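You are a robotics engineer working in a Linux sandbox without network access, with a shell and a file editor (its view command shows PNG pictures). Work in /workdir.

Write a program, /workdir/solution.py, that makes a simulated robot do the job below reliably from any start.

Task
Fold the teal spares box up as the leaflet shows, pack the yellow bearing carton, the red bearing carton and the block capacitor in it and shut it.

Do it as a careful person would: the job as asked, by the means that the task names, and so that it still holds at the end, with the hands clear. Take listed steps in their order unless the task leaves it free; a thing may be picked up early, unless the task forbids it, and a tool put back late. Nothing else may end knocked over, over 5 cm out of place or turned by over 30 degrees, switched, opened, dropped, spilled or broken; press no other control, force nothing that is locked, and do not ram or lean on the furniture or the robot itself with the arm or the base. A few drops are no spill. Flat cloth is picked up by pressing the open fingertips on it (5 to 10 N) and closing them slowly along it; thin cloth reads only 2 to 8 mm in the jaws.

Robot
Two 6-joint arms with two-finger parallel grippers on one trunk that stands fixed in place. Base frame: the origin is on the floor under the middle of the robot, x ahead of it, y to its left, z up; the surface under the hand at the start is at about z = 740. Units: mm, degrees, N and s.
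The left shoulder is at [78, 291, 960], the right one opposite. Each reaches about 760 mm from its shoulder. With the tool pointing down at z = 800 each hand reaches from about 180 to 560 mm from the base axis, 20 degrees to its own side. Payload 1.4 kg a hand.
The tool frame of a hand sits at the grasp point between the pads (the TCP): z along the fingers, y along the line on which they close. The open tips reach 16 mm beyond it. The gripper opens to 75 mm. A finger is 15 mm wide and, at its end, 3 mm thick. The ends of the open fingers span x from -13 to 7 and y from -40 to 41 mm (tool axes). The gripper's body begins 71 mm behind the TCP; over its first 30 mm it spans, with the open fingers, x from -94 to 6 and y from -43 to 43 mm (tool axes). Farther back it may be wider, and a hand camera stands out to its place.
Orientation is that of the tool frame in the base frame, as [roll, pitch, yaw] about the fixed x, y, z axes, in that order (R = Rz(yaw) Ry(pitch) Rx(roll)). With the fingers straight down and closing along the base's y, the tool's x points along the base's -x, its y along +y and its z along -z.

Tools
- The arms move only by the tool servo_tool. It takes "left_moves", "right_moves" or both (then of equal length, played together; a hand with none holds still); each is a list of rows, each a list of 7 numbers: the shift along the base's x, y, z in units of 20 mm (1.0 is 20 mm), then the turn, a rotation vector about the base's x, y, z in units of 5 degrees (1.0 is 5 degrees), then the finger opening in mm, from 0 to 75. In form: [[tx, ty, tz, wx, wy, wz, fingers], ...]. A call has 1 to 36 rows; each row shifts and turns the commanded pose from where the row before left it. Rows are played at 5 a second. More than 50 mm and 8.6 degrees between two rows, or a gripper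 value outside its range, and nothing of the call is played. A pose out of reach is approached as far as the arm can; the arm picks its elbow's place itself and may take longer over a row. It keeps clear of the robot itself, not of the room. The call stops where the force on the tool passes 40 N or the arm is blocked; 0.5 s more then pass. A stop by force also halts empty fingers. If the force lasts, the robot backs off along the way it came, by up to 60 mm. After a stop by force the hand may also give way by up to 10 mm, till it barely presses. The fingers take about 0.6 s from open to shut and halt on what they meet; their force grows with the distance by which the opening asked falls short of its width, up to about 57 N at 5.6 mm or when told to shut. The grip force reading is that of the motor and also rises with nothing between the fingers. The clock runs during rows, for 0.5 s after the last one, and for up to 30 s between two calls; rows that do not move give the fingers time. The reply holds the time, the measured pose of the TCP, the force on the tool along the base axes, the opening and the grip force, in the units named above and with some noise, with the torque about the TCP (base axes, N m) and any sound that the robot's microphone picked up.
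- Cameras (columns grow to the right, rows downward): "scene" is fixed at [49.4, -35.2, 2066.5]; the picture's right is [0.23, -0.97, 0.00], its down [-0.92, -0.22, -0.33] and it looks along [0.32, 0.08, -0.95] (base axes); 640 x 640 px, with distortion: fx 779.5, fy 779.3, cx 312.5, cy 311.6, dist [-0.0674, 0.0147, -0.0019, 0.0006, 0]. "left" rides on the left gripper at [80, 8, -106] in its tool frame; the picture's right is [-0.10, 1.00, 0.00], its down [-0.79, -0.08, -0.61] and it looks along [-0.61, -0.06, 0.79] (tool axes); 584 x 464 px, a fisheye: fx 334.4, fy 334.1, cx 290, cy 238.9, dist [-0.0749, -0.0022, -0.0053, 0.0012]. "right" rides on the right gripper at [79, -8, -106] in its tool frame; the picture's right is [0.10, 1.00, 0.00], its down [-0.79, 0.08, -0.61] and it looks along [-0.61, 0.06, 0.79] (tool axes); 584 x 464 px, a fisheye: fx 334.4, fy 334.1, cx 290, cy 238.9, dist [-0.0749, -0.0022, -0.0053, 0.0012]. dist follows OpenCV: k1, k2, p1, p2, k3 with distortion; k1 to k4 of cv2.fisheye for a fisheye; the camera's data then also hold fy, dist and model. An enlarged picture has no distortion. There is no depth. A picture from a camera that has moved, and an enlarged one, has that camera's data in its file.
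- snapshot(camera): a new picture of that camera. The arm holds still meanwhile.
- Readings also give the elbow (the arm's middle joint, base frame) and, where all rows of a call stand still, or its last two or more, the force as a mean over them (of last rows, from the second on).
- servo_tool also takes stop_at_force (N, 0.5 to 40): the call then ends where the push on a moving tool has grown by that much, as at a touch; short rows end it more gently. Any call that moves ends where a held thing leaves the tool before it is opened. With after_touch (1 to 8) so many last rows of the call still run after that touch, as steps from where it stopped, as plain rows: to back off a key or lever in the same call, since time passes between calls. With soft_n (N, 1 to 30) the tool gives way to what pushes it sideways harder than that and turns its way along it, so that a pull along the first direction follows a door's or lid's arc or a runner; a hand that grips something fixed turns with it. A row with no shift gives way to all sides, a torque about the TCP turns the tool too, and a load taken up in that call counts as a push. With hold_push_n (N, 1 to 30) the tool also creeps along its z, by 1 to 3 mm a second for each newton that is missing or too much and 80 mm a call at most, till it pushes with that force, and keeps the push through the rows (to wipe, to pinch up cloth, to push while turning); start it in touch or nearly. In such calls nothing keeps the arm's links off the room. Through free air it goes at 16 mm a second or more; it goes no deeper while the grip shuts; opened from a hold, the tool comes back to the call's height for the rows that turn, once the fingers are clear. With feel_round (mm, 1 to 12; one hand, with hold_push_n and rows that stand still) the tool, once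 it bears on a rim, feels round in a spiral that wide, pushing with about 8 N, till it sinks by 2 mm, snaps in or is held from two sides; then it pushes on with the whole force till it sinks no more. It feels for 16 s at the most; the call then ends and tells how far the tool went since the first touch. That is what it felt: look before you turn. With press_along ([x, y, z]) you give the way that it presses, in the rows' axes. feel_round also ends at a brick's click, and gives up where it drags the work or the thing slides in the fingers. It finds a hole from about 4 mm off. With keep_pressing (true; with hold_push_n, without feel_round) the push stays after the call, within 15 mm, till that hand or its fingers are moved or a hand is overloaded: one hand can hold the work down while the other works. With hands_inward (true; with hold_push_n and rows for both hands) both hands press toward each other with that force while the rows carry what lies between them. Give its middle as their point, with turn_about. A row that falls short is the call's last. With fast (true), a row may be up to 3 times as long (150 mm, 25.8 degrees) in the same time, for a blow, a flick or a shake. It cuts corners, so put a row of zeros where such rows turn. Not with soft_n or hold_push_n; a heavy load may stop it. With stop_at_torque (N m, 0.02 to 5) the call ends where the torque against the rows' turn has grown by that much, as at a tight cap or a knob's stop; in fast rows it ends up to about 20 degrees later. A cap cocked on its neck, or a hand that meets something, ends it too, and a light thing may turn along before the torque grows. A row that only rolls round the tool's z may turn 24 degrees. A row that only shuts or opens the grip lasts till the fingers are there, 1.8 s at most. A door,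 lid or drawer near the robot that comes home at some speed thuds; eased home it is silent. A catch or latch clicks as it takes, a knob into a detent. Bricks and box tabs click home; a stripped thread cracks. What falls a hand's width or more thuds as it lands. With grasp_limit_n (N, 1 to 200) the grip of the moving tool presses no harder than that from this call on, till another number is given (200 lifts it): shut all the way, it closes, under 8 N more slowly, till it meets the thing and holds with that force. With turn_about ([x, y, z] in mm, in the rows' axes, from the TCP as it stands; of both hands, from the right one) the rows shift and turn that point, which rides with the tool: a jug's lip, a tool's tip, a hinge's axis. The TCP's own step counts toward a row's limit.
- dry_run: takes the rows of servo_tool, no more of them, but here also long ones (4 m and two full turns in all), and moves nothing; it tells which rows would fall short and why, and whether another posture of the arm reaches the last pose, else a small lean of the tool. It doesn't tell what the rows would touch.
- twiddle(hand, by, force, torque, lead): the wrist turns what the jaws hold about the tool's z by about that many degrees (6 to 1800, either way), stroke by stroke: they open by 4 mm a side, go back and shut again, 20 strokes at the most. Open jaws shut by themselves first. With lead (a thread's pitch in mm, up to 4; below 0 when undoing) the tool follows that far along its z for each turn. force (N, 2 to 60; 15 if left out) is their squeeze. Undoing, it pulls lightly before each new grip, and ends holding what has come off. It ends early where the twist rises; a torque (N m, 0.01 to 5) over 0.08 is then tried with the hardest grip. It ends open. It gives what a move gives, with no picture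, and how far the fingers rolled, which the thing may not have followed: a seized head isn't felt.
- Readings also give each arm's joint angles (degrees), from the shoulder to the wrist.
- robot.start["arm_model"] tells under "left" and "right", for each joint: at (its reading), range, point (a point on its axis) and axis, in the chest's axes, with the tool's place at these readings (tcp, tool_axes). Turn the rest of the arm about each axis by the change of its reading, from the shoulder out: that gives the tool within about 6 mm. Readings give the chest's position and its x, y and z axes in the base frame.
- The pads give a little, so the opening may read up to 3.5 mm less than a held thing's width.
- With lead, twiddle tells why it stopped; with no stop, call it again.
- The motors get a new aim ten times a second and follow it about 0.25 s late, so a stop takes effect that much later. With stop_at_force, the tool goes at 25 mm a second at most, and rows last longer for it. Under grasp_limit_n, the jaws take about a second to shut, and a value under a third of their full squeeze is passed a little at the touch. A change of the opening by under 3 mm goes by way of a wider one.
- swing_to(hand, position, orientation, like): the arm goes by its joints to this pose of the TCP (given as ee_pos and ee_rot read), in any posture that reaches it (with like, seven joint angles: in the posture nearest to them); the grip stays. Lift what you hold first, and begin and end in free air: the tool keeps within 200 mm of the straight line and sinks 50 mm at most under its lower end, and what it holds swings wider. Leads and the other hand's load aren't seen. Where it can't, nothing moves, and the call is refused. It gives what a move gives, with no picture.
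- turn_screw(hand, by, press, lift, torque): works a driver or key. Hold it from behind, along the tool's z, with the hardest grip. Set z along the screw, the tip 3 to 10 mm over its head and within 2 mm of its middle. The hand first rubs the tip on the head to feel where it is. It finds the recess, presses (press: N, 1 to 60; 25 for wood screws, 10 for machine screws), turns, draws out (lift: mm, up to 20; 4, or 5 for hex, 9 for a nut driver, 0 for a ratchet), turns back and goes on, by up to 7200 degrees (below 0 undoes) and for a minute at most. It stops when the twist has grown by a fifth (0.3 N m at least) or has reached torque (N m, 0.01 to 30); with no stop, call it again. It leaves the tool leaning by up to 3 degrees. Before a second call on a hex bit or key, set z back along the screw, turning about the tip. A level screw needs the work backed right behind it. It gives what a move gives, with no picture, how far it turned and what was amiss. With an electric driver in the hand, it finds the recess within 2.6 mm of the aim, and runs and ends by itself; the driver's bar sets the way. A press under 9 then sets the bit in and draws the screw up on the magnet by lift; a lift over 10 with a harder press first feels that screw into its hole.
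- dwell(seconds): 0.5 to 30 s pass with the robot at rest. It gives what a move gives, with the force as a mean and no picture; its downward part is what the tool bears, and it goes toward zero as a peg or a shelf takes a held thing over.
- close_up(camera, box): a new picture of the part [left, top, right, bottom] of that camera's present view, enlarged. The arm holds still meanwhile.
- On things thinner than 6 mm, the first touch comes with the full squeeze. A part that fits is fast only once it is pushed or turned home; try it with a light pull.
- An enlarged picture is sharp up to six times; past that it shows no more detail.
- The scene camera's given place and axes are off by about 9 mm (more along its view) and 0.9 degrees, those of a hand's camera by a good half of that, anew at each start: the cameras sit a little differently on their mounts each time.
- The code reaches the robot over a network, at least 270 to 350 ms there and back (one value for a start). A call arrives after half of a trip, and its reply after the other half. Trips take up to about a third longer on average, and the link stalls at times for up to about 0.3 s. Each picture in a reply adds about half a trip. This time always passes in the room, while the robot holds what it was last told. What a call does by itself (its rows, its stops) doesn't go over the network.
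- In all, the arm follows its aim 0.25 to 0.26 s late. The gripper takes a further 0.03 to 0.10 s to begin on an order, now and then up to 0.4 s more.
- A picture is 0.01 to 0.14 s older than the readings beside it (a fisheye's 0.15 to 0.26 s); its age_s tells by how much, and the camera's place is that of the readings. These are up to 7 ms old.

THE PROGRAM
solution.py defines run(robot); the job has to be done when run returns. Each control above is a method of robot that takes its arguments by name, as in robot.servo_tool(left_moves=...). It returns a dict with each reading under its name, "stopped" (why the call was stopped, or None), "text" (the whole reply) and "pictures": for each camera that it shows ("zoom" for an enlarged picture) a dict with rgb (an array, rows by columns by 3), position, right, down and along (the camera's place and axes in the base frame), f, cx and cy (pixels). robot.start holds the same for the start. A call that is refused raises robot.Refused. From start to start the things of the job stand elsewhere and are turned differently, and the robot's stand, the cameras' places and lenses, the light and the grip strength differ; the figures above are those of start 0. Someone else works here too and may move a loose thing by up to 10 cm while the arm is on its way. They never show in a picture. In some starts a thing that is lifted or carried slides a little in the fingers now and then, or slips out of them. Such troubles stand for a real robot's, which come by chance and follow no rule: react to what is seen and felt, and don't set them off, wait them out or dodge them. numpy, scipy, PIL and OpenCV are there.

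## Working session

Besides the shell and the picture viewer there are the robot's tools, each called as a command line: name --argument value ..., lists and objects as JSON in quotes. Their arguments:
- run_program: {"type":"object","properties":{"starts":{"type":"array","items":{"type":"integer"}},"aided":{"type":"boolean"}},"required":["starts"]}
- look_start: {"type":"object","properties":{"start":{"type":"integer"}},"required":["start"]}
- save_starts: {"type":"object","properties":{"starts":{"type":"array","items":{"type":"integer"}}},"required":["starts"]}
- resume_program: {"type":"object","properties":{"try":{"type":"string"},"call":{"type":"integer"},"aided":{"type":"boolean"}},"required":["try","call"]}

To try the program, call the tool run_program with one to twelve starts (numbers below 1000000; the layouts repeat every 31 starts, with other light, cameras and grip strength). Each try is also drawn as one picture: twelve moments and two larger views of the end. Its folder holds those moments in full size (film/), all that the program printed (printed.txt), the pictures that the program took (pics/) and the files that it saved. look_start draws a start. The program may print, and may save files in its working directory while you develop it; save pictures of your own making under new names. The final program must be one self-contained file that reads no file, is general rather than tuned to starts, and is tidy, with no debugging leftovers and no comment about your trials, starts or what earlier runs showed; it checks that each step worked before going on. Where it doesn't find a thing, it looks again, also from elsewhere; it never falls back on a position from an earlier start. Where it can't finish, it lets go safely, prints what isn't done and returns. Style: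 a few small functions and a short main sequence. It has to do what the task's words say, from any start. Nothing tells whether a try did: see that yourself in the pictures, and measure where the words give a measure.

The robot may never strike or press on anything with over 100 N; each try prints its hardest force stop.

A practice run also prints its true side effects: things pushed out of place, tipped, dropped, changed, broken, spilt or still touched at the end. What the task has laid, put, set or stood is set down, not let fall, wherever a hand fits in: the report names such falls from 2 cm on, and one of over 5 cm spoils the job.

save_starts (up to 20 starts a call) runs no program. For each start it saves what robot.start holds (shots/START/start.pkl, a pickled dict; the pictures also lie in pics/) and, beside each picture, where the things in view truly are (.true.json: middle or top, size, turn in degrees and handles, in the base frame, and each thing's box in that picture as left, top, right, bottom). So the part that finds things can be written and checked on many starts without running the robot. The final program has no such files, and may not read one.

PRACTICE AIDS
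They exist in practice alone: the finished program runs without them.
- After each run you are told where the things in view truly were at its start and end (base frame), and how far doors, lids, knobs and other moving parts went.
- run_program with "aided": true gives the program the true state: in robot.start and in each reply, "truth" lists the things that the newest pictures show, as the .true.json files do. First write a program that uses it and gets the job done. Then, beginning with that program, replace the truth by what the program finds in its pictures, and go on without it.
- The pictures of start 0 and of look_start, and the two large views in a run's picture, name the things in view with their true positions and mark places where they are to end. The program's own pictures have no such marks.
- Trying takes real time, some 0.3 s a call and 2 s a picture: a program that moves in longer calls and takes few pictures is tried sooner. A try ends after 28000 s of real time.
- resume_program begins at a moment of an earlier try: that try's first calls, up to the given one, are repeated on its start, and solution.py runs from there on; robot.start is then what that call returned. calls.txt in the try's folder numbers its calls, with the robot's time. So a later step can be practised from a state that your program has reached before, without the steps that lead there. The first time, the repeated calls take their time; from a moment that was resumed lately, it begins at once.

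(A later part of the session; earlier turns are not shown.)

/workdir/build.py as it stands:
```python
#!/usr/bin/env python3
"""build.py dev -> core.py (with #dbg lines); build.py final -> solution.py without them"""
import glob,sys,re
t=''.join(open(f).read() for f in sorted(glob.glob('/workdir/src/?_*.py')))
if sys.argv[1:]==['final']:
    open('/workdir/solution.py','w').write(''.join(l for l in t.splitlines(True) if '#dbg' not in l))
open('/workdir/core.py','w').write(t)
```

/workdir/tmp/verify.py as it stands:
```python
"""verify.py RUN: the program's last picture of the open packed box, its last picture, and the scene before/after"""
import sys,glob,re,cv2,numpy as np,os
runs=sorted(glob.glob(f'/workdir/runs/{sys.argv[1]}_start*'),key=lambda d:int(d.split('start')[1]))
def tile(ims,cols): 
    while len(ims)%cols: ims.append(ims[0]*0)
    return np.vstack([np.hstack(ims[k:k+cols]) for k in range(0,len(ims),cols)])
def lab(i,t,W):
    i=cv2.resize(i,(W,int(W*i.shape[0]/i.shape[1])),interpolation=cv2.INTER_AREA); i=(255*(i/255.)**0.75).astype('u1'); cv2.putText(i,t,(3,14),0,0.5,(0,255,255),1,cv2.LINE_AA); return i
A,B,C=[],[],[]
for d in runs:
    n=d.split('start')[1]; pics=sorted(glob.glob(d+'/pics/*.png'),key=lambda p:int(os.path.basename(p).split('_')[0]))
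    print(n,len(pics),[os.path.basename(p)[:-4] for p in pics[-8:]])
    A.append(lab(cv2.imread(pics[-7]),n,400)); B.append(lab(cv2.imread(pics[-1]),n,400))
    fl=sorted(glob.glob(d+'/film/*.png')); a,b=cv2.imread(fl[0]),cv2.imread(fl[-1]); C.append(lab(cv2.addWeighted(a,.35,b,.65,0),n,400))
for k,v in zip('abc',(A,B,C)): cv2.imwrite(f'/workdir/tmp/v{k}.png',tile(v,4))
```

run_program --starts '[1017]' --aided true

```text
start 1017: the program ran to its end; ended at 52 s after 29 calls; force stops 0; side effects: none; picture: runs/068_start1017/film.png
truly, at the start (base frame, mm): teal spares box middle [415.0, 31.0, 741.0], turned -110.0 degrees; bearing carton middle [606.0, 188.0, 748.0], turned 129.0 degrees; teal spares box inside top [417.0, 30.0, 743.0], turned -110.0 degrees; bearing carton middle [510.0, 224.0, 748.0], turned -103.0 degrees; block capacitor middle [733.0, -196.0, 750.0], turned 12.0 degrees; teal spares box left front ear middle [358.0, 159.0, 741.0], turned to -0.0 degrees (shut 90.0, open 0.0); teal spares box right front ear middle [289.0, -30.0, 741.0], turned to -0.0 degrees (shut 90.0, open 0.0); teal spares box right side middle [381.0, -64.0, 741.0], turned to -0.0 degrees (shut 90.0, open 0.0); teal spares box inner wall middle [274.0, 82.0, 741.0], turned to -0.0 degrees (shut 90.0, open 0.0); teal spares box wall top middle [300.0, 73.0, 741.0], turned to -0.0 degrees (shut 90.0, open 0.0); teal spares box left side middle [450.0, 125.0, 741.0], turned to -0.0 degrees (shut 90.0, open 0.0); teal spares box front wall middle [325.0, 64.0, 741.0], turned to -0.0 degrees (shut 90.0, open 0.0); teal spares box right back ear middle [470.0, -96.0, 741.0], turned to 0.0 degrees (shut 90.0, open 0.0); teal spares box back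 wall middle [505.0, -2.0, 741.0], turned to -0.0 degrees (shut 90.0, open 0.0); teal spares box left back ear middle [539.0, 92.0, 741.0], turned to 0.0 degrees (shut 90.0, open 0.0); teal spares box right lid wing middle [562.0, -119.0, 741.0], turned to 0.0 degrees (shut 90.0, open 0.0)
truly, at the end (base frame, mm): teal spares box middle [415.0, 31.0, 741.0], turned -110.0 degrees; bearing carton middle [606.0, 188.0, 748.0], turned 129.0 degrees; teal spares box inside top [417.0, 30.0, 743.0], turned -110.0 degrees; bearing carton middle [510.0, 224.0, 748.0], turned -103.0 degrees; block capacitor middle [521.0, -215.0, 750.0], turned 12.0 degrees; teal spares box right lid wing middle [562.0, -119.0, 741.0], turned to 0.0 degrees (shut 90.0, open 0.0); teal spares box right back ear middle [470.0, -96.0, 741.0], turned to 0.0 degrees (shut 90.0, open 0.0); teal spares box left front ear middle [358.0, 159.0, 741.0], turned to -0.0 degrees (shut 90.0, open 0.0); teal spares box right side middle [381.0, -64.0, 741.0], turned to -0.0 degrees (shut 90.0, open 0.0); teal spares box lid middle [590.0, -33.0, 741.0], turned to -0.0 degrees (shut 90.0, open 0.0); teal spares box back wall middle [505.0, -2.0, 741.0], turned to -0.0 degrees (shut 90.0, open 0.0); teal spares box lid flap middle [671.0, -63.0, 741.0], turned to 0.0 degrees (shut 90.0, open 0.0); teal spares box left side middle [450.0, 125.0, 741.0], turned to -0.0 degrees (shut 90.0, open 0.0); teal spares box inner wall middle [274.0, 82.0, 741.0], turned to -0.0 degrees (shut 90.0, open 0.0); teal spares box wall top middle [300.0, 73.0, 741.0], turned to -0.0 degrees (shut 90.0, open 0.0); teal spares box front wall middle [325.0, 64.0, 741.0], turned to -0.0 degrees (shut 90.0, open 0.0)
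truly, parts that move: teal spares box left front ear turns from 90 (shut) to 0 (open) degrees: -0 at the start, -0 to -0 on the way, -0 at the end; teal spares box right front ear turns from 90 (shut) to 0 (open) degrees: -0 at the start, -0 to -0 on the way, -0 at the end; teal spares box right side turns from 90 (shut) to 0 (open) degrees: -0 at the start, -0 to -0 on the way, -0 at the end; teal spares box inner wall turns from 90 (shut) to 0 (open) degrees: -0 at the start, -0 to -0 on the way, -0 at the end; teal spares box wall top turns from 90 (shut) to 0 (open) degrees: -0 at the start, -0 to -0 on the way, -0 at the end; teal spares box left side turns from 90 (shut) to 0 (open) degrees: -0 at the start, -0 to -0 on the way, -0 at the end; teal spares box front wall turns from 90 (shut) to 0 (open) degrees: -0 at the start, -0 to -0 on the way, -0 at the end; teal spares box right back ear turns from 90 (shut) to 0 (open) degrees: 0 at the start, 0 to 0 on the way, 0 at the end
```

```bash
cd /workdir; ./build.py final; grep -v "^[0-9]* [0-9]*s   \." runs/068_start1017/out.txt | cut -c1-150 | head -40
```

```text
4 5s ends left [array([162.2, 225.1]), array([427. , 199.6])]
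6 8s ends left [array([162.3, 225.1]), array([426.9, 199.4])]
7 8s look l 127 0.4 [11] [423.6 32.0 -20.7] off [0.0 -0.0 -0.5 -0.8 -0.6 0.0] 
9 13s ends right [array([138.7, 218.1]), array([395.9, 240.6])]
11 16s ends right [array([138.6, 218.2]), array([395.7, 240.6])]
12 16s look r 126 0.5 [16] [427.7 37.9 -21.1] off [1.0 0.1 -0.8 -2.9 -0.2 -1.1] 
12 16s    first yellow bearing carton 95.1 [610.6 188.8 126.0 0.0] [606 188 748 129 0]
12 16s    first red bearing carton 95.9 [517.0 226.5 165.0 0.0] [510 224 748 77 0]
12 16s    first block capacitor 76.9 [755.8 -202.3 3.0 0.0] [733 -196 750 12 0]
12 16s move block capacitor right 48 79.0 [540.0 -210.0 748.2]
14 22s    spot block capacitor right 89.4 [751.8 -187.9 9.0 0.0] [733 -196 750 12 0]
14 22s TROUBLE the block capacitor was not gripped (126, 0.5, [16])
15 22s film
16 25s AGAIN
16 25s move block capacitor right 52 -41.1 [540.0 -210.0 748.5]
18 28s    spot block capacitor right 64.6 [722.7 -189.8 6.0 0.0] [733 -196 750 12 0]
20 30s    spot block capacitor right 91.2 [755.3 -183.3 9.0 0.0] [733 -196 750 12 0]
29 51s    spot block capacitor right 84.1 [533.7 -209.6 9.0 0.0] [521 -215 750 12 0]
```

```bash
cd /workdir; ls; cmp solution.py tmp/solution_067.py && echo same; wc -l src/*.py solution.py; python3 tmp/verify.py 067
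```

```text
__pycache__
build.py
core.py
dev.py
dev_drop.py
dev_far.py
dev_full.py
dev_res.py
ed.py
kin.py
lk.py
mont.py
ovl.py
pics
pin.py
runs
sh.py
shots
solution.py
spy.py
src
start0
sum.py
tk.sh
tmp
vis.py
same
   291 src/a_base.py
   347 src/b_box.py
   403 src/c_cell.py
   426 src/d_fold.py
   286 src/e_items.py
   157 src/f_main.py
  1891 solution.py
  3801 total
1011 89 ['438_right', '443_right', '445_left', '448_right', '468_left', '472_right', '481_left', '499_left']
1012 86 ['423_right', '428_right', '430_left', '434_right', '455_left', '459_right', '467_left', '485_left']
1013 81 ['403_right', '408_right', '410_left', '414_right', '434_left', '438_right', '446_left', '464_left']
1014 89 ['441_right', '446_right', '448_left', '452_right', '473_left', '477_right', '484_left', '504_left']
1015 95 ['436_right', '441_right', '443_left', '446_right', '466_left', '471_right', '479_left', '498_left']
1016 83 ['404_right', '409_right', '411_left', '415_right', '435_left', '439_right', '447_left', '463_left']
1017 137 ['527_left', '529_right', '533_right', '535_right', '536_left', '537_right', '539_left', '541_right']
1018 96 ['468_right', '473_right', '475_left', '478_right', '499_left', '503_right', '512_left', '529_left']
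1019 86 ['407_right', '412_right', '414_left', '417_right', '439_left', '443_right', '450_left', '470_left']
1020 101 ['466_right', '472_right', '474_left', '477_right', '498_left', '502_right', '510_left', '529_left']
1021 85 ['412_right', '417_right', '419_left', '422_right', '442_left', '447_right', '454_left', '475_left']
1022 83 ['413_right', '418_right', '421_left', '424_right', '445_left', '449_right', '456_left', '473_left']
```

View /workdir/tmp/va.png

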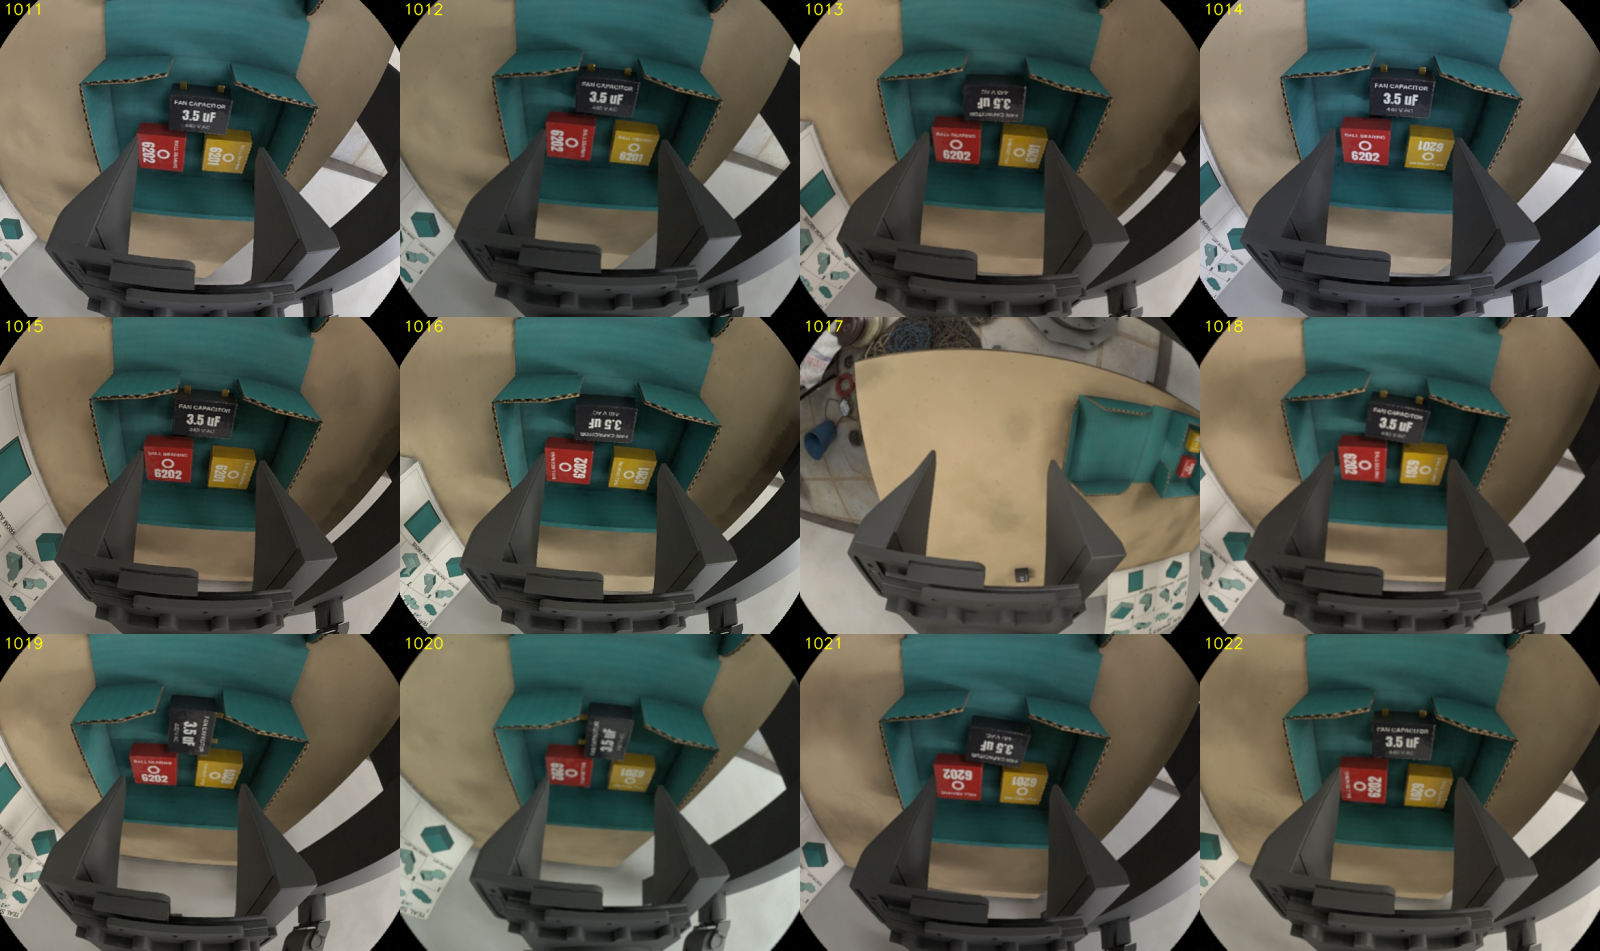

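View /workdir/tmp/vb.png

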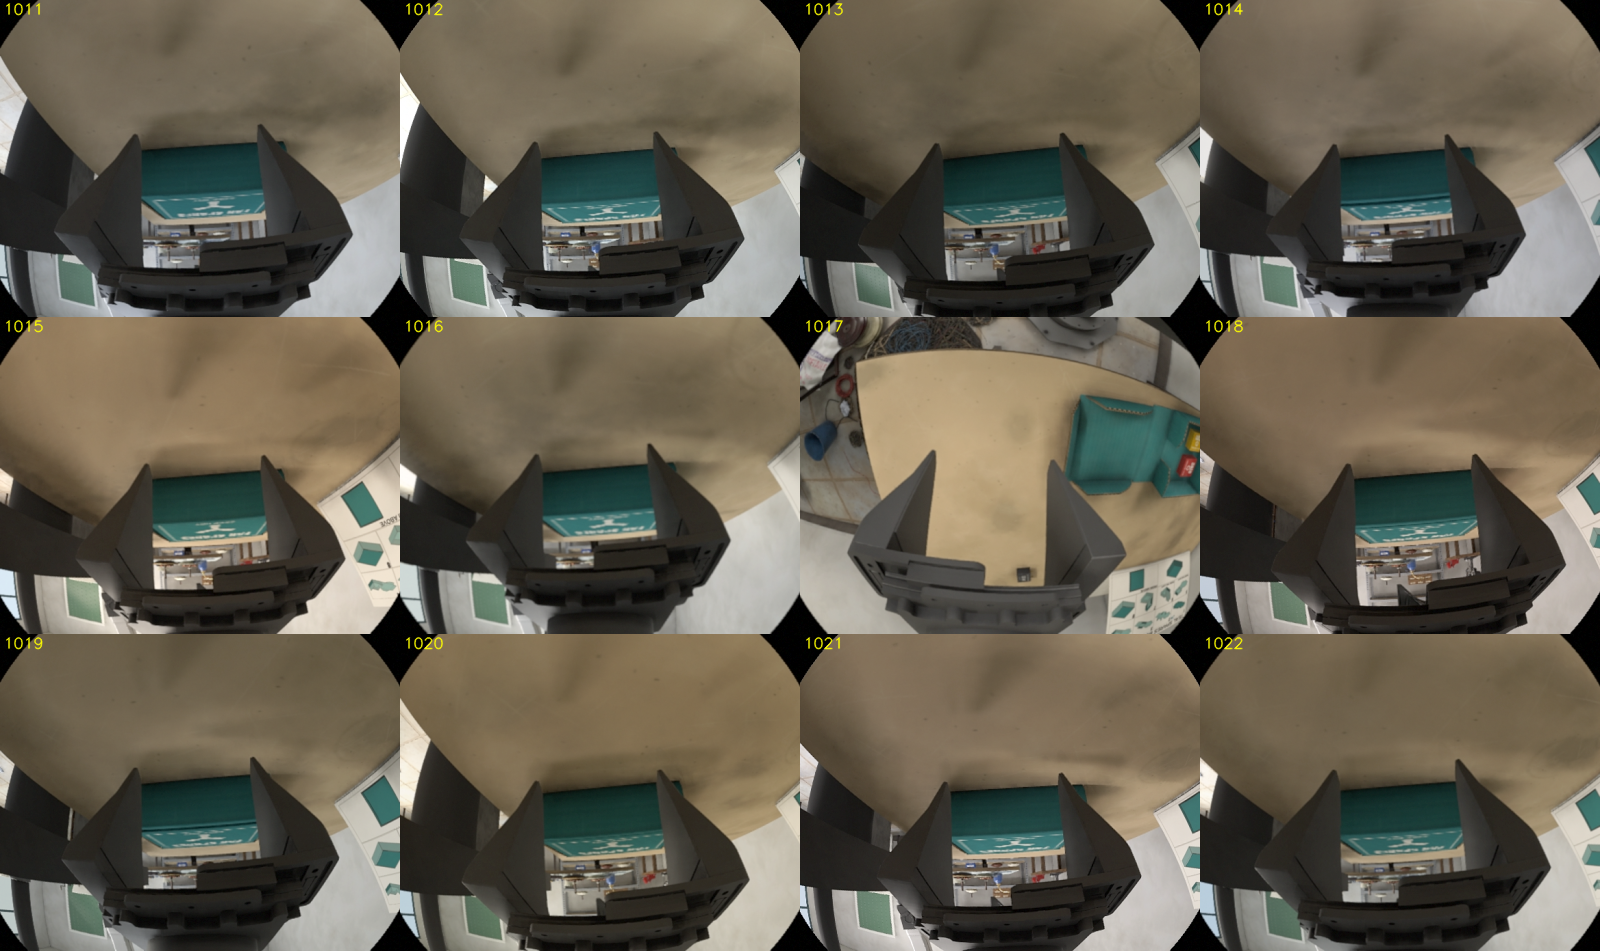

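View /workdir/tmp/vc.png

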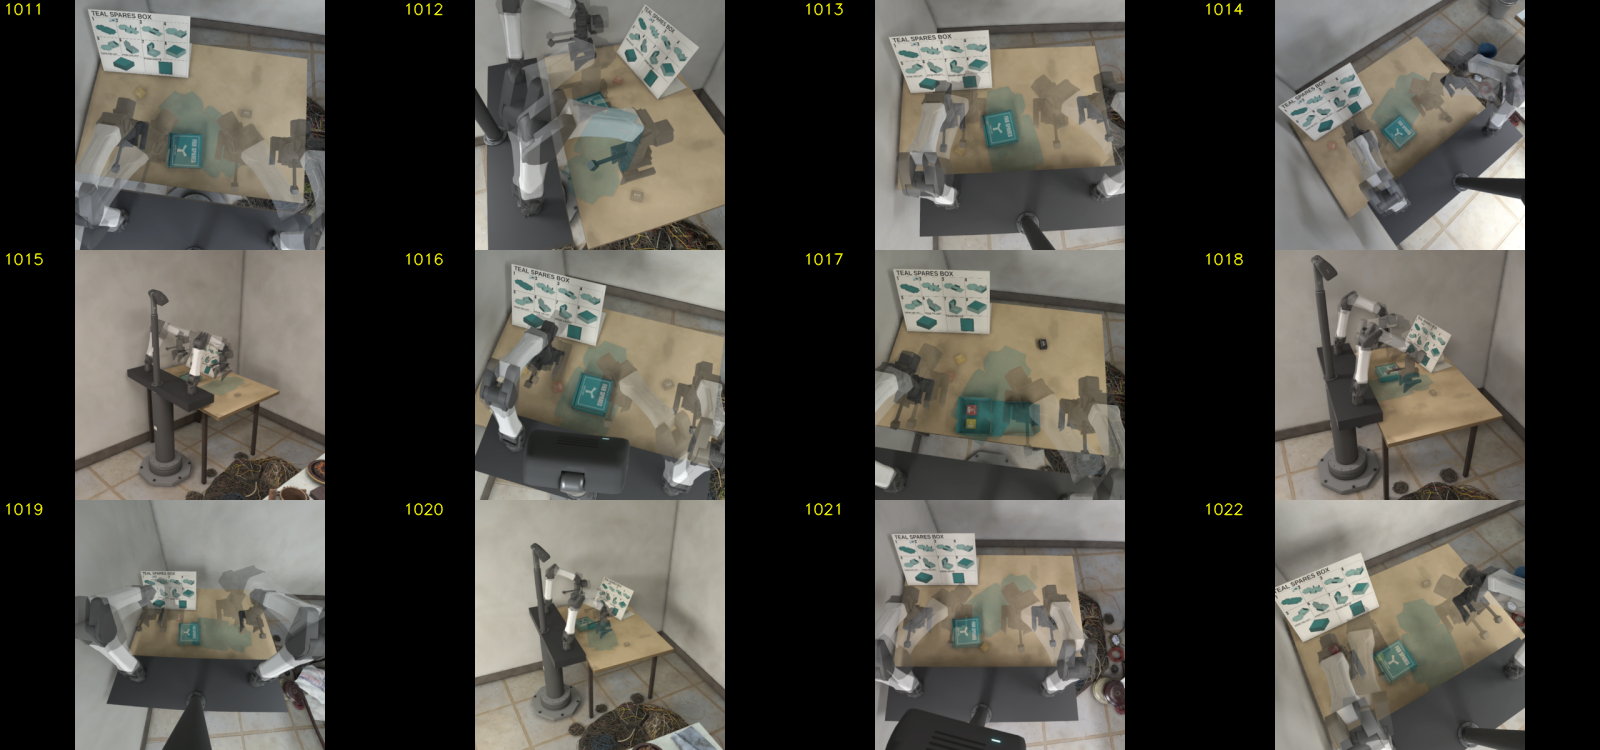

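```bash
cd /workdir; cat src/e_items.py; cat src/f_main.py
```

```text
# ---------------------------------------------------------------- the things to pack

# A thing's size, its slot on the box's floor and a test of its colour, given as shares of the table's.
# Its place is x, y, its heading and the face that it lies on: 0 for flat, 1 or 2 for on edge.
Item = namedtuple("Item", "size slot colour")
ITEMS = {
    "yellow bearing carton": Item((40, 40, 17), (-17, -30), lambda r, g, b: (b < 0.74 * r) & (g > 0.72 * r) & (r > 0.3)),
    "red bearing carton": Item((43, 43, 17), (-17, 30), lambda r, g, b: (g < 0.72 * r) & (r > 0.25)),
    "block capacitor": Item((47, 32, 20), (37, 0), lambda r, g, b: (b > 1.15 * r) & (g < 1.6 * r) & (r < 0.55))}
CUBOID = np.array(list(np.ndindex(2, 2, 2))) - [0.5, 0.5, 0]
FINE = np.stack(np.meshgrid(np.arange(60, 850, 1.5), np.arange(-580, 580, 1.5), [TABLE], indexing="ij"), -1)[:, :, 0]
# Where the left hand looks round from: x, y, the height, the camera's heading and the pitch. The right one mirrors it.
LOOKOUTS = [(330, 290, 160, 180, 0), (460, 160, 160, 200, 15), (260, 210, 160, 180, -10), (540, 310, 160, 180, 30),
            (500, 260, 160, 220, 15), (500, 360, 160, 140, 15), (420, 410, 160, 120, 0), (300, 260, 160, 220, 15),
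            (330, 150, 90, 52, 28), (330, 270, 90, 76, 20), (300, 240, 90, 262, 10), (340, -60, 90, 35, 30)]
PARKING = [(x, y) for x in range(300, 571, 30) for y in range(-390, 391, 30)]
ELBOW_ROOM = 40
CHEST = 190  # nearer than this, the robot's chest overhangs a thing
PLAY = [(22, 0, 0), (-22, 0, 0), (0, 22, 0), (0, -22, 0)]
LOW, HIGH = 32, 68  # how high things are carried over the table, and over the box's walls


def size_on(item, face):
    return np.roll(item.size, int(face))


def centroid(outline):
    moments = cv2.moments(outline)
    return np.array([moments["m10"], moments["m01"]]) / moments["m00"]


def match_outline(blob, size, origin):
    """How well a block of a size, seen from origin, can cover a blob on the table's plane, and at what place."""
    def shadow(place):
        corners = carry(on_table(place), CUBOID * size) - origin
        return cv2.convexHull((origin + corners * (TABLE - origin[2]) / corners[:, 2:])[:, :2].astype("f4"))

    place, matches = np.r_[centroid(blob), 0], []
    for place[2] in range(0, 180, 3):
        place[:2] += centroid(blob) - centroid(shadow(place))
        common = cv2.intersectConvexConvex(blob, shadow(place))[0]
        matches.append((common / (cv2.contourArea(blob) + cv2.contourArea(shadow(place)) - common), *place))
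    return max(matches)


def find_item(view, eye, item, fallen=False):
    """The best match for a thing in a picture, as a quality and a place; it lies print up unless it has fallen."""
    rgb = cv2.GaussianBlur(view.picture["rgb"].astype("f4"), (0, 0), 0.7)
    coloured = item.colour(*np.moveaxis(rgb / view.table, -1, 0))
    pixels = project(view.picture, eye, FINE)
    mask = cv2.morphologyEx((sample(coloured * view.lit, pixels) > 0.5).astype("u1"), cv2.MORPH_CLOSE, np.ones((5, 5)))
    mask = cv2.morphologyEx(mask, cv2.MORPH_OPEN, np.ones((3, 3)))
    blue = sample(rgb[..., 2], pixels)
    backdrop = sample((view.card | (view.teal < -0.1)) & ~coloured, pixels)
    matches = [(0, 0, 0, 0, 0)]
    for contour in cv2.findContours(mask, cv2.RETR_LIST, cv2.CHAIN_APPROX_SIMPLE)[0]:
        hull = cv2.convexHull(contour)
        whole = (hull > 0).all() and (hull < np.subtract(mask.shape[::-1], 1)).all()
        if whole and 400 < cv2.contourArea(hull) < 3000 and min(cv2.minAreaRect(hull)[1]) > 14:
            inside = cv2.fillConvexPoly(np.zeros_like(mask), hull, 1)
            around = cv2.dilate(inside, np.ones((15, 15))) > cv2.dilate(inside, np.ones((5, 5)))
            dark, bright = np.percentile(blue[cv2.erode(inside, np.ones((7, 7))) > 0], [15, 95])
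            blank = bright <= 1.6 * dark + min(dark, 10)
            if min(backdrop[around].mean(), mask[inside > 0].mean()) > 0.55 + 0.2 * blank and (fallen or not blank):
                blob = FINE[hull[:, 0, 1], hull[:, 0, 0], :2].astype("f4")
                for face in range(3 if fallen else 1):
                    quality, *place = match_outline(blob, size_on(item, face), eye[:3, 3])
                    matches.append((quality - 0.06 * (blank or face > 0), *place, face))
    return max(matches)


def spot_item(cell, name, hand, least=0.7):
    """Bring a thing's place up to date from a hand's camera; False if it does not show."""
    view = cell.picture(hand)
    quality, *place = find_item(view, cell.box.eye(cell.arms[hand], view), ITEMS[name], name in cell.fallen)
    cell.robot.say("   spot", name, hand, 100 * quality, np.array(place), cell.robot.item(name))  #dbg
    if quality > least:
        cell.items[name] = np.array(place)
    return quality > least


def place_of(cell, name):
    """Where a thing lies; if that is not known, both hands look round for it, and in a second round a glimpse will do."""
    if name in cell.items or any(spot_item(cell, name, hand) for hand in HANDS):
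        return cell.items[name]
    for least, (x, y, height, camera, pitch) in product((0.7, 0.5), LOOKOUTS):
        for hand, sign in zip(HANDS, (1, -1)):
            cell.send(hand, Way(aim((x, min(sign * y, WALL - 125), TABLE + height), sign * camera, pitch), OPEN))
            if spot_item(cell, name, hand, least):
                return cell.items[name]
    raise Trouble(f"the {name} was not found")


def find_items(cell):
    """Note the things that show plainly in the first pictures."""
    views = [(view, cell.box.eye(cell.arms[camera], view) if camera in HANDS else camera_pose(view.picture))
             for camera, view in cell.first_views().items()]
    for name, item in ITEMS.items():
        quality, *place = max(find_item(view, eye, item) for view, eye in views)
        cell.robot.say("   first", name, 100 * quality, np.array(place), cell.robot.item(name))  #dbg
        if quality > 0.78:
            cell.items[name] = np.array(place)


def worth(margin):
    """What a margin of comfort counts: a lack of it much, plenty of it nothing more."""
    return np.minimum(np.minimum(8 * margin - 70, margin), 30)


def gripping(point, camera, pitch):
    return aim(np.add(point, UP * (3.5 + 6.3 * abs(np.sin(np.radians(pitch))))), camera, pitch)


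def locate(cell, name, hand, grip):
    """Look for a thing from above a grip, then from higher up, where glare falls elsewhere, then everywhere."""
    for pose in (shift(UP * 62) @ grip, shift(UP * 100) @ grip @ shift([30, 30, 0])):
        cell.send(hand, Way(pose, OPEN))
        if spot_item(cell, name, hand):
            return
    del cell.items[name]
    place_of(cell, name)
    cell.send(hand, Way(shift(UP * 62) @ grip, OPEN))


def others(cell, name):
    return np.reshape([place for other, place in cell.items.items() if other != name], (-1, 4))


def finger_room(walls, way):
    """How far some points of the card are from the wedge that a hand's fingers span."""
    x, y, z = carry(np.linalg.inv(way.pose), walls).T
    return np.max([x - 6, 0.9 * z - 6.5 - x, np.abs(y) - way.width / 2 + 0.3 * z], 0).min(initial=999)


def best_grip(cell, name, hand, pitch):
    """The merit and the way point of the best grip on a thing, for a hand at a pitch; at full stretch it may be askew."""
    x, y, angle, face = place_of(cell, name)
    walls, size, options = standing(cell.box.shape), size_on(ITEMS[name], face), []
    for quarter, skew in product(range(4), (0, -18, 18) if pitch > 50 else (0,)):
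        grip = gripping((x, y, TABLE), angle + 90 * quarter + skew, pitch)
        way = Way(grip, OPEN if gap(walls, grip[:3, 3]) > 70 else max(size[1 - quarter % 2], 30) + 16)
        room = min(gap(others(cell, name), carry(grip, (-4, side * way.width / 2, 0))) - 38 for side in (1, -1))
        merit = worth(comfort(hand, [grip, shift(UP * 80) @ grip], x, y).min()) + 2 * min(room, 2 * finger_room(walls, way) - 8, 0)
        merit -= np.linalg.norm(turn_between(cell.arms[hand].pose, grip)) / 15 + abs(skew)
        options.append((merit + 25 * (quarter % 2) * (size[0] > size[1] > 30), way))
    return max(options, key=lambda option: option[0])


def pick(cell, name, hand, pitch):
    """Look at a thing from near by till it is where it was expected, then grip it."""
    for _ in range(4):
        before, grip = cell.items[name], best_grip(cell, name, hand, pitch)[1].pose
        locate(cell, name, hand, grip)
        merit, way = best_grip(cell, name, hand, pitch)
        if merit < -50 and np.linalg.norm((cell.items[name] - before)[:2]) > 25:
            break
        if np.linalg.norm((way.pose - grip)[:3, 3]) < 18 and np.linalg.norm(turn_between(grip, way.pose)) < 25:
            cell.move({hand: [raised(way, 50), raised(way, 26)]}, step=14)
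            cell.move({hand: [way]}, wait=1)
            cell.move({hand: [way._replace(width=0)]}, wait=5, grip=30)
            across = size_on(ITEMS[name], cell.items[name][3])[:2]
            if not across.min() - 7 < cell.arms[hand].width < across.max() + 3:
                break
            return
    raise Trouble(f"the {name} was not gripped")


def set_down(cell, name, hand, drop):
    """Carry the held thing low to a pose of the hand, lower it till it rests and let go."""
    arm, walls, frame = cell.arms[hand], standing(cell.box.shape), cell.box.frame
    width, face = arm.width, cell.items.pop(name)[3]
    ways = route(hand, arm.way, Way(shift(UP * (TABLE + LOW - drop[2, 3])) @ drop, 0), TABLE + LOW)
    ways = [raised(way, np.interp(gap(walls, way.pose[:3, 3]), [75, 120], [HIGH - LOW, 0])) for way in ways]
    cell.move({hand: ways}, step=30, wait=1, grip=30)
    if panel_at(carry(np.linalg.inv(frame), drop[:3, 3])) == NAMES.index("floor"):
        with suppress(Trouble):
            drop = cell.sight(hand) @ np.linalg.inv(frame) @ drop
    way = Way(drop, 0)
    cell.move({hand: [raised(way, 18)]}, step=12, grip=30)
    cell.move({hand: [way, way._replace(push=np.r_[-3 * UP, 0, 0, 0])]}, step=4, wait=2, grip=30)
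    if arm.width < width - 8:
        raise Trouble(f"the {name} slipped out of the fingers")
    cell.items[name] = np.r_[drop[:2, 3], np.degrees(np.arctan2(drop[1, 1], drop[0, 1])), face]
    way = way._replace(width=width + 13)
    cell.move({hand: [way, way, way, raised(way, 25), raised(way, 62)]}, step=12)
    locate(cell, name, hand, drop)


def plan_move(cell, name, drops, pitches):
    """The merit, hand, pitch and pose for the best of some drops, each a merit, a point and the camera's heading by hand."""
    options = []
    for hand in HANDS:
        for pitch in pitches:
            poses = np.array([gripping(point, cameras[hand], pitch) for _, point, cameras in drops])
            from_other = np.abs(poses[:, 1, 3] - SHOULDERS[other_hand(hand)][1]) - 160
            merits = worth(np.minimum(comfort(hand, poses), from_other)) + [merit for merit, _, _ in drops]
            total = merits.max() + best_grip(cell, name, hand, pitch)[0] - abs(pitch) / 3
            options.append((total, hand, pitch, poses[merits.argmax()]))
    return max(options, key=lambda option: option[0])


def move_item(cell, name, plan):
    """Pick a thing up and set it down; if that is cut short while it is held, lower it where it is."""
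    _, hand, pitch, drop = plan
    cell.robot.say("move", name, hand, pitch, plan[0], drop[:3, 3])  #dbg
    pick(cell, name, hand, pitch)
    arm, width = cell.arms[hand], cell.arms[hand].width
    try:
        set_down(cell, name, hand, drop)
    except Trouble:
        cell.fallen.add(name)
        if abs(arm.width - width) < 5:
            cell.move({hand: [raised(Way(arm.pose, 0), TABLE + 2 - arm.pose[2, 3])]}, wait=2, grip=30)
        raise


def spare_reach(point):
    """By how much a point lies within easy reach of an arm."""
    return min(540 - gap(np.array(list(SHOULDERS.values())), point), point[0] - CHEST)


def draw_out(cell, name):
    """Reach in under the robot's chest with a slanting hand and pull a thing out, then look where it has got to."""
    x, y = cell.items.pop(name)[:2]
    hand = HANDS[int(y < 0)]
    inside, outside = (Way(gripping((far, y, TABLE + 2), 180, -35), OPEN) for far in (max(x - 15, 130), CHEST + 30))
    cell.send(hand, raised(outside, 62))
    for ways in ([outside, inside, inside], [inside._replace(width=0)] * 6, [raised(outside, 3)._replace(width=0)]):
        with suppress(Trouble):
            cell.move({hand: ways}, grip=30)
    cell.move({hand: [outside] * 4 + [raised(outside, 62)]}, step=12)
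    if place_of(cell, name)[0] < CHEST:
        raise Trouble(f"the {name} lies out of reach")


def parking_merit(cell, name, swept, point):
    """How free a point is of the blank's way, the leaflet and the other things, and how well a hand reaches it."""
    room = min(gap(swept, point), leaflet_gap(np.r_[point, TABLE]), gap(others(cell, name), point) - 25)
    return min(room - ELBOW_ROOM, spare_reach(point) / 2, 25)


def park(cell, name, swept):
    """Put a thing where it is out of the way and in easy reach."""
    if place_of(cell, name)[0] < CHEST:
        draw_out(cell, name)
    drops = []
    for point in PARKING:
        cameras = {hand: np.degrees(np.arctan2(*(shoulder[:2] - point)[::-1])) for hand, shoulder in SHOULDERS.items()}
        merit = 2 * parking_merit(cell, name, swept, point) - np.linalg.norm(place_of(cell, name)[:2] - point) / 15
        drops.append((merit, (*point, TABLE), cameras))
    move_item(cell, name, plan_move(cell, name, drops, (-24, -12, 0, 15, 28, 40, 48, 52)))


def clear_way(cell, places):
    """Park the things that lie where the blank goes on its way to some places, or too far off to be packed from there."""
    def in_the_way(name):
        point = place_of(cell, name)
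        return gap(swept, point) < ELBOW_ROOM or spare_reach(point) < 0

    legs = [slide_path(*leg)[::2] for leg in zip([cell.box.place, *places], places)]
    swept = swept_by(np.concatenate(legs + [places + play for play in PLAY]))
    for name in [name for name in ITEMS if in_the_way(name)]:
        persist(cell, lambda: park(cell, name, swept), lambda: not in_the_way(name), tries=7)


def packed(cell, name):
    """Whether a thing lies in the box, clear of where the flap and the wings go."""
    if name in cell.fallen:
        look_down(cell, "left")
    place = place_of(cell, name)
    corners = carry(np.linalg.inv(cell.box.frame) @ on_table(place), CUBOID * size_on(ITEMS[name], place[3]))
    return -52 < corners[:, 0].min() and corners[:, 0].max() < 74 and np.abs(corners[:, 1]).max() < 70


def put_in(cell, name):
    """Put a thing in the box, by way of a better place if it lies awkwardly."""
    def plan():
        cameras = {"left": cell.box.shape[2] + 180, "right": cell.box.shape[2]}
        pitches = (0, 10, 22) if name in cell.fallen else (10, 22)
        return plan_move(cell, name, [(0, carry(cell.box.frame, (*ITEMS[name].slot, CARD)), cameras)], pitches)

    if spare_reach(place_of(cell, name)) < 0 or plan()[0] < -60:
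        park(cell, name, swept_by([cell.box.place]))
    move_item(cell, name, plan())


# ---------------------------------------------------------------- the job

# Where the box has to lie for the arms to reach their work: x, y and the heading of the lid.
STATIONS = np.array([[390.0, -60, -45], [362, -28, -25], [360, 45, -82], [360, 85, -82]])
# How far a panel is bent, for how many seconds and with what force, the angle that it should keep, the least that will do,
# and how much farther it is bent if it falls short. The flap has to stay springy, as its friction keeps the lid shut.
Bend = namedtuple("Bend", "goal seconds force rest least more")
SIDE, WING, FLAP = Bend(147, 16, 13, 87, 83, 0), Bend(170, 0, 6, 96, 89, 0), Bend(105, 0, 4.5, 60, 58, 4)
# For each panel: the station, the hand, its camera's side and its pitches for nipping and for pushing, and the other
# hand's hold, which is a spot and a posture.
FLAPS = {
    "right side": (0, "right", -90, 0, -30, ((0, 10), -120, 0, 22, 180), SIDE),
    "left side": (1, "left", 90, 3, 0, ((0, -30), 0, 0, 14, -120), SIDE),
    "left wing": (3, "right", 90, 0, -30, ((200, -30), 150, 0, 24, 195), WING),
    "right wing": (3, "right", -90, -5, -30, ((200, 10), -100, 0, 28, 180), WING),
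    "flap": (3, "right", -90, 5, 0, ((140, 0), 120, 0, 22, 180), FLAP)}
# For each ear: the hand, its camera's side and the other hand's hold.
EARS = {
    "left back ear": ("right", 0, ((-150, 0), -120, 0, 0, 0)),
    "right back ear": ("right", 180, ((-150, 0), -90, 0, 12, 180)),
    "left front ear": ("left", 0, ((160, 0), -150, 0, 0, 0)),
    "right front ear": ("left", 180, ((220, 0), -150, 0, 0, 0))}


def bring(cell, station):
    """Have the box lie at a station; while its front is still flat, nothing may lie in its way."""
    def there():
        miss = cell.box.place - STATIONS[station]
        return np.linalg.norm(miss[:2]) < 20 and abs(wrap(miss[2])) < 6

    def seen_there():
        survey(cell, min(HANDS, key=lambda hand: np.linalg.norm((cell.arms[hand].pose - cell.box.frame)[:3, 3])))
        return there()

    if cell.clicks < 2:
        clear_way(cell, STATIONS[station:3])
    if not there():
        move = drag if max(cell.box.angle(f"{side} side") for side in HANDS) > 60 else slide
        persist(cell, lambda: move(cell, STATIONS[station]), seen_there, tries=16)


def seen_angle(cell, hand, name):
    survey(cell, hand)
    return cell.box.angle(name)


def find(cell, _):
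    find_box(cell)
    find_items(cell)


def fold_flap(cell, name):
    station, hand, camera, nip_pitch, pitch, hold, bend = FLAPS[name]
    goal = bend.goal

    def loosen():
        bring(cell, station)
        nip(cell, name, hand, camera, nip_pitch)

    def fold():
        nonlocal goal
        if cell.box.angle(name) < 20:
            persist(cell, loosen, lambda: seen_angle(cell, hand, name) > 6.5, tries=10)
        elif cell.box.angle(name) > bend.least - 12:
            goal += bend.more
        bring(cell, station)
        push_over(cell, (name, hand, camera, pitch), hold, goal, bend.seconds, bend.force, bend.rest)

    persist(cell, fold, lambda: seen_angle(cell, hand, name) > bend.least, tries=5)


def fold_ear(cell, name):
    def fold():
        bring(cell, 2)
        turn_ear(cell, name, *EARS[name])

    persist(cell, fold, lambda: seen_angle(cell, EARS[name][0], name) > 78)


def fold_wall(cell, name):
    def fold():
        bring(cell, 2)
        if sum(map(cell.box.angle, STRIP)) < 6:
            nip(cell, "inner wall", "left", 90, 0, lean=32)
        fold_front(cell, (name, "left", 90, -15), ((40, 0), -120, 0, 22, -60))

    def locked():
        if cell.clicks >= 2:
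            cell.box.guesses.clear()
        survey(cell, "left")
        return cell.clicks >= 2

    persist(cell, fold, locked)


def pack(cell, name):
    """Put a thing in the box; if it falls in, it is taken up again and set in its slot, as long as it can be gripped there."""
    laid = False

    def put():
        nonlocal laid
        laid = False
        bring(cell, 3)
        put_in(cell, name)
        laid = True

    try:
        persist(cell, put, lambda: packed(cell, name) and laid, tries=5)
    except Stuck:
        if not packed(cell, name):
            raise


def shut(cell, _):
    def close():
        wall, lid = cell.box.angle("back wall"), cell.box.angle("lid")
        if wall < 20:
            bring(cell, 3)
        back, clamp = Section(cell, "back wall", "right", -90, 20), Section(cell, "front wall", "left", 90, -24)
        if lid < 30:
            lower_lid(back, clamp)
        elif wall + lid < 145:
            lower_sprung_lid(back, clamp)
        front = Section(cell, "back wall", "left", -90, -10)
        tuck_flap(back, front, AJAR if lid < 30 else AJAR + 5)
        press_lid(front)

    def stays_shut():
        cell.send("left", Section(cell, "front wall", "left", 0, 30).finger(0, (90, 30), 0, OPEN))
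        cell.robot.dwell(seconds=8)
        survey(cell, "left")
        return cell.box.angle("back wall") + cell.box.angle("lid") > 175 and cell.box.angle("flap") > 72

    cell.box.guesses = likely_angles("back wall")
    persist(cell, close, stays_shut)


STEPS = [("find", find, "box"), ("fold", fold_flap, "right side"), ("fold", fold_flap, "left side"),
         *[("fold", fold_ear, name) for name in EARS], ("fold", fold_wall, "front wall"),
         *[("fold", fold_flap, name) for name in ("left wing", "right wing", "flap")],
         *[("pack", pack, name) for name in ITEMS], ("shut", shut, "lid")]


def run(robot):
    cell = Cell(robot)
    for number, (_, step, name) in enumerate(STEPS):
        cell.box.guesses += likely_angles(name)
        try:
            step(cell, name)
        except (Trouble, Stuck, robot.Refused) as trouble:
            print(f"Stopped, as {trouble}. Not done:", ", ".join(f"{verb} the {name}" for verb, _, name in STEPS[number:]))
            break
    with recovering(cell):
        withdraw(cell)
        cell.travel(**HOMES)
```

```bash
cd /workdir; ls tmp/*.py; cat tmp/it5.py; echo ------; cat tmp/it6.py; echo ------; cat dev_far.py; ls shots | wc -l; ls runs | tail -30; nproc
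```

```text
tmp/blk.py
tmp/cal1.py
tmp/cal2.py
tmp/col.py
tmp/col2.py
tmp/d1.py
tmp/drops.py
tmp/dry.py
tmp/e1.py
tmp/e2.py
tmp/e3.py
tmp/e4.py
tmp/evl.py
tmp/exp_ratchet.py
tmp/fake.py
tmp/far.py
tmp/far2.py
tmp/forces.py
tmp/fp.py
tmp/fr.py
tmp/fw.py
tmp/gain.py
tmp/gain2.py
tmp/geo.py
tmp/it1.py
tmp/it2.py
tmp/it3.py
tmp/it4.py
tmp/it5.py
tmp/it6.py
tmp/it7.py
tmp/it8.py
tmp/lay.py
tmp/leaf.py
tmp/leafmove.py
tmp/lid1.py
tmp/look1.py
tmp/look2.py
tmp/look3.py
tmp/mnt.py
tmp/nips.py
tmp/o3.py
tmp/o4.py
tmp/opt1.py
tmp/opt2.py
tmp/opt3.py
tmp/opt4.py
tmp/opt5.py
tmp/or2.py
tmp/ortho.py
tmp/ortho_all.py
tmp/ov.py
tmp/plan.py
tmp/plan2.py
tmp/plot1.py
tmp/pr.py
tmp/q1.py
tmp/q2.py
tmp/q3.py
tmp/q4.py
tmp/q5.py
tmp/q6.py
tmp/q7.py
tmp/q8.py
tmp/q9.py
tmp/reach.py
tmp/s1.py
tmp/s1sum.py
tmp/s2.py
tmp/show.py
tmp/sim1.py
tmp/sim2.py
tmp/sim3.py
tmp/sim4.py
tmp/sim5.py
tmp/sim6.py
tmp/slab.py
tmp/slides.py
tmp/solid.py
tmp/solution_065.py
tmp/solution_067.py
tmp/stiff.py
tmp/t1.py
tmp/t10.py
tmp/t11.py
tmp/t2.py
tmp/t9.py
tmp/tab.py
tmp/tips.py
tmp/tp.py
tmp/under.py
tmp/v.py
tmp/v2.py
tmp/verify.py
tmp/wall.py
tmp/wb.py
import os; os.environ['OMP_NUM_THREADS']=os.environ['OPENBLAS_NUM_THREADS']='1'
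import sys,glob,pickle; sys.path.insert(0,'/workdir')
from core import *
from multiprocessing import Pool
cv2.setNumThreads(1)
def one(fn):
    looks,_=pickle.load(open(fn,'rb')); out=[]
    for l in looks[::2]:
        if 'after' not in l: continue
        p=dict(l['pic']); p['rgb']=cv2.imdecode(p['rgb'],1); v=View(p); h=l['hand']; k=6*HANDS.index(h)
        eye=chain(h,solve(h,camera_pose(p)@np.linalg.inv(l['lens']))+l['after'][k:k+6])[6]@l['mount']@l['lens']
        for name,item in ITEMS.items():
            t=[t for t in l['truth'].values() if t.get('size',[0])[0]==item.size[0]]
            if t:
                r=find_item(v,eye,item,True)
                if r[0]>0: out.append((name[:3],r[0],np.hypot(r[1]-t[0]['centre'][0],r[2]-t[0]['centre'][1]),fn.split('/')[-2],l['n'],r[1],r[2],r[4]))
    return out
if __name__=='__main__':
    with Pool(min(os.cpu_count(),8)) as P: R=sum(P.map(one,sorted(glob.glob('/workdir/runs/061_*/log.pkl')+glob.glob('/workdir/runs/057_*/log.pkl'))),[])
    pickle.dump(R,open('/workdir/tmp/it5.pkl','wb')); bins=[0,.4,.5,.55,.6,.65,.7,.8,1]; print(bins)
    for n in ('yel','red','blo'):
        print(n,'true ',np.histogram([r[1] for r in R if r[0]==n and r[2]<30],bins)[0],'false',np.histogram([r[1] for r in R if r[0]==n and r[2]>=30],bins)[0])
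    for r in sorted([r for r in R if r[2]>=30],key=lambda r:-r[1])[:12]: print(r[0],round(r[1],2),int(r[2]),r[3],r[4],int(r[5]),int(r[6]),r[7])
------
from it4 import *
run=sys.argv[1]; name=list(ITEMS)[int(sys.argv[2])]
G={c:colour_gains(load(f'/workdir/runs/{run}/pics/000_{c}.png')) for c in ('left','right','scene')}
for fn in sorted(glob.glob(f'/workdir/runs/{run}/pics/*.png')):
    c=fn[:-4].split('_')[-1]
    if c in G:
        p=load(fn); r=find_item(View(balanced(p,G[c])),camera_pose(p),ITEMS[name])
        if r[0]>0: print(os.path.basename(fn)[:5],round(r[0],2),np.round(r[1:4]).astype(int).tolist(),end='; ')
------
import sys; sys.path.insert(0,'/workdir')
from spy import *
def run(robot):
    s,c=begin(robot); find(c,0); n='block capacitor'; seen=[]; real=core.find_item
    def keep(view,eye,item,fallen=False):
        seen.append((s.n,view.picture,eye)); pickle.dump(seen,open('seen.pkl','wb')); return real(view,eye,item,fallen)
    core.find_item=keep; core.LOOKOUTS=LOOKOUTS[:2]
    if os.path.exists('/workdir/tmp/hint'): c.items[n]=np.array([720.,-205,10,0])
    try: persist(c,lambda:park(c,n,swept_by([c.box.place])),lambda:spare_reach(place_of(c,n))>0,tries=2)
    except Stuck as e: s.say('GAVE UP',e)
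71
061_start243
062_start213
063_start213
064_start213
065_start1000
065_start1001
065_start1002
065_start1003
065_start1004
065_start1005
065_start1006
065_start1007
065_start1008
065_start1009
065_start1010
065_start999
066_start1003
067_start1011
067_start1012
067_start1013
067_start1014
067_start1015
067_start1016
067_start1017
067_start1018
067_start1019
067_start1020
067_start1021
067_start1022
068_start1017
2
```

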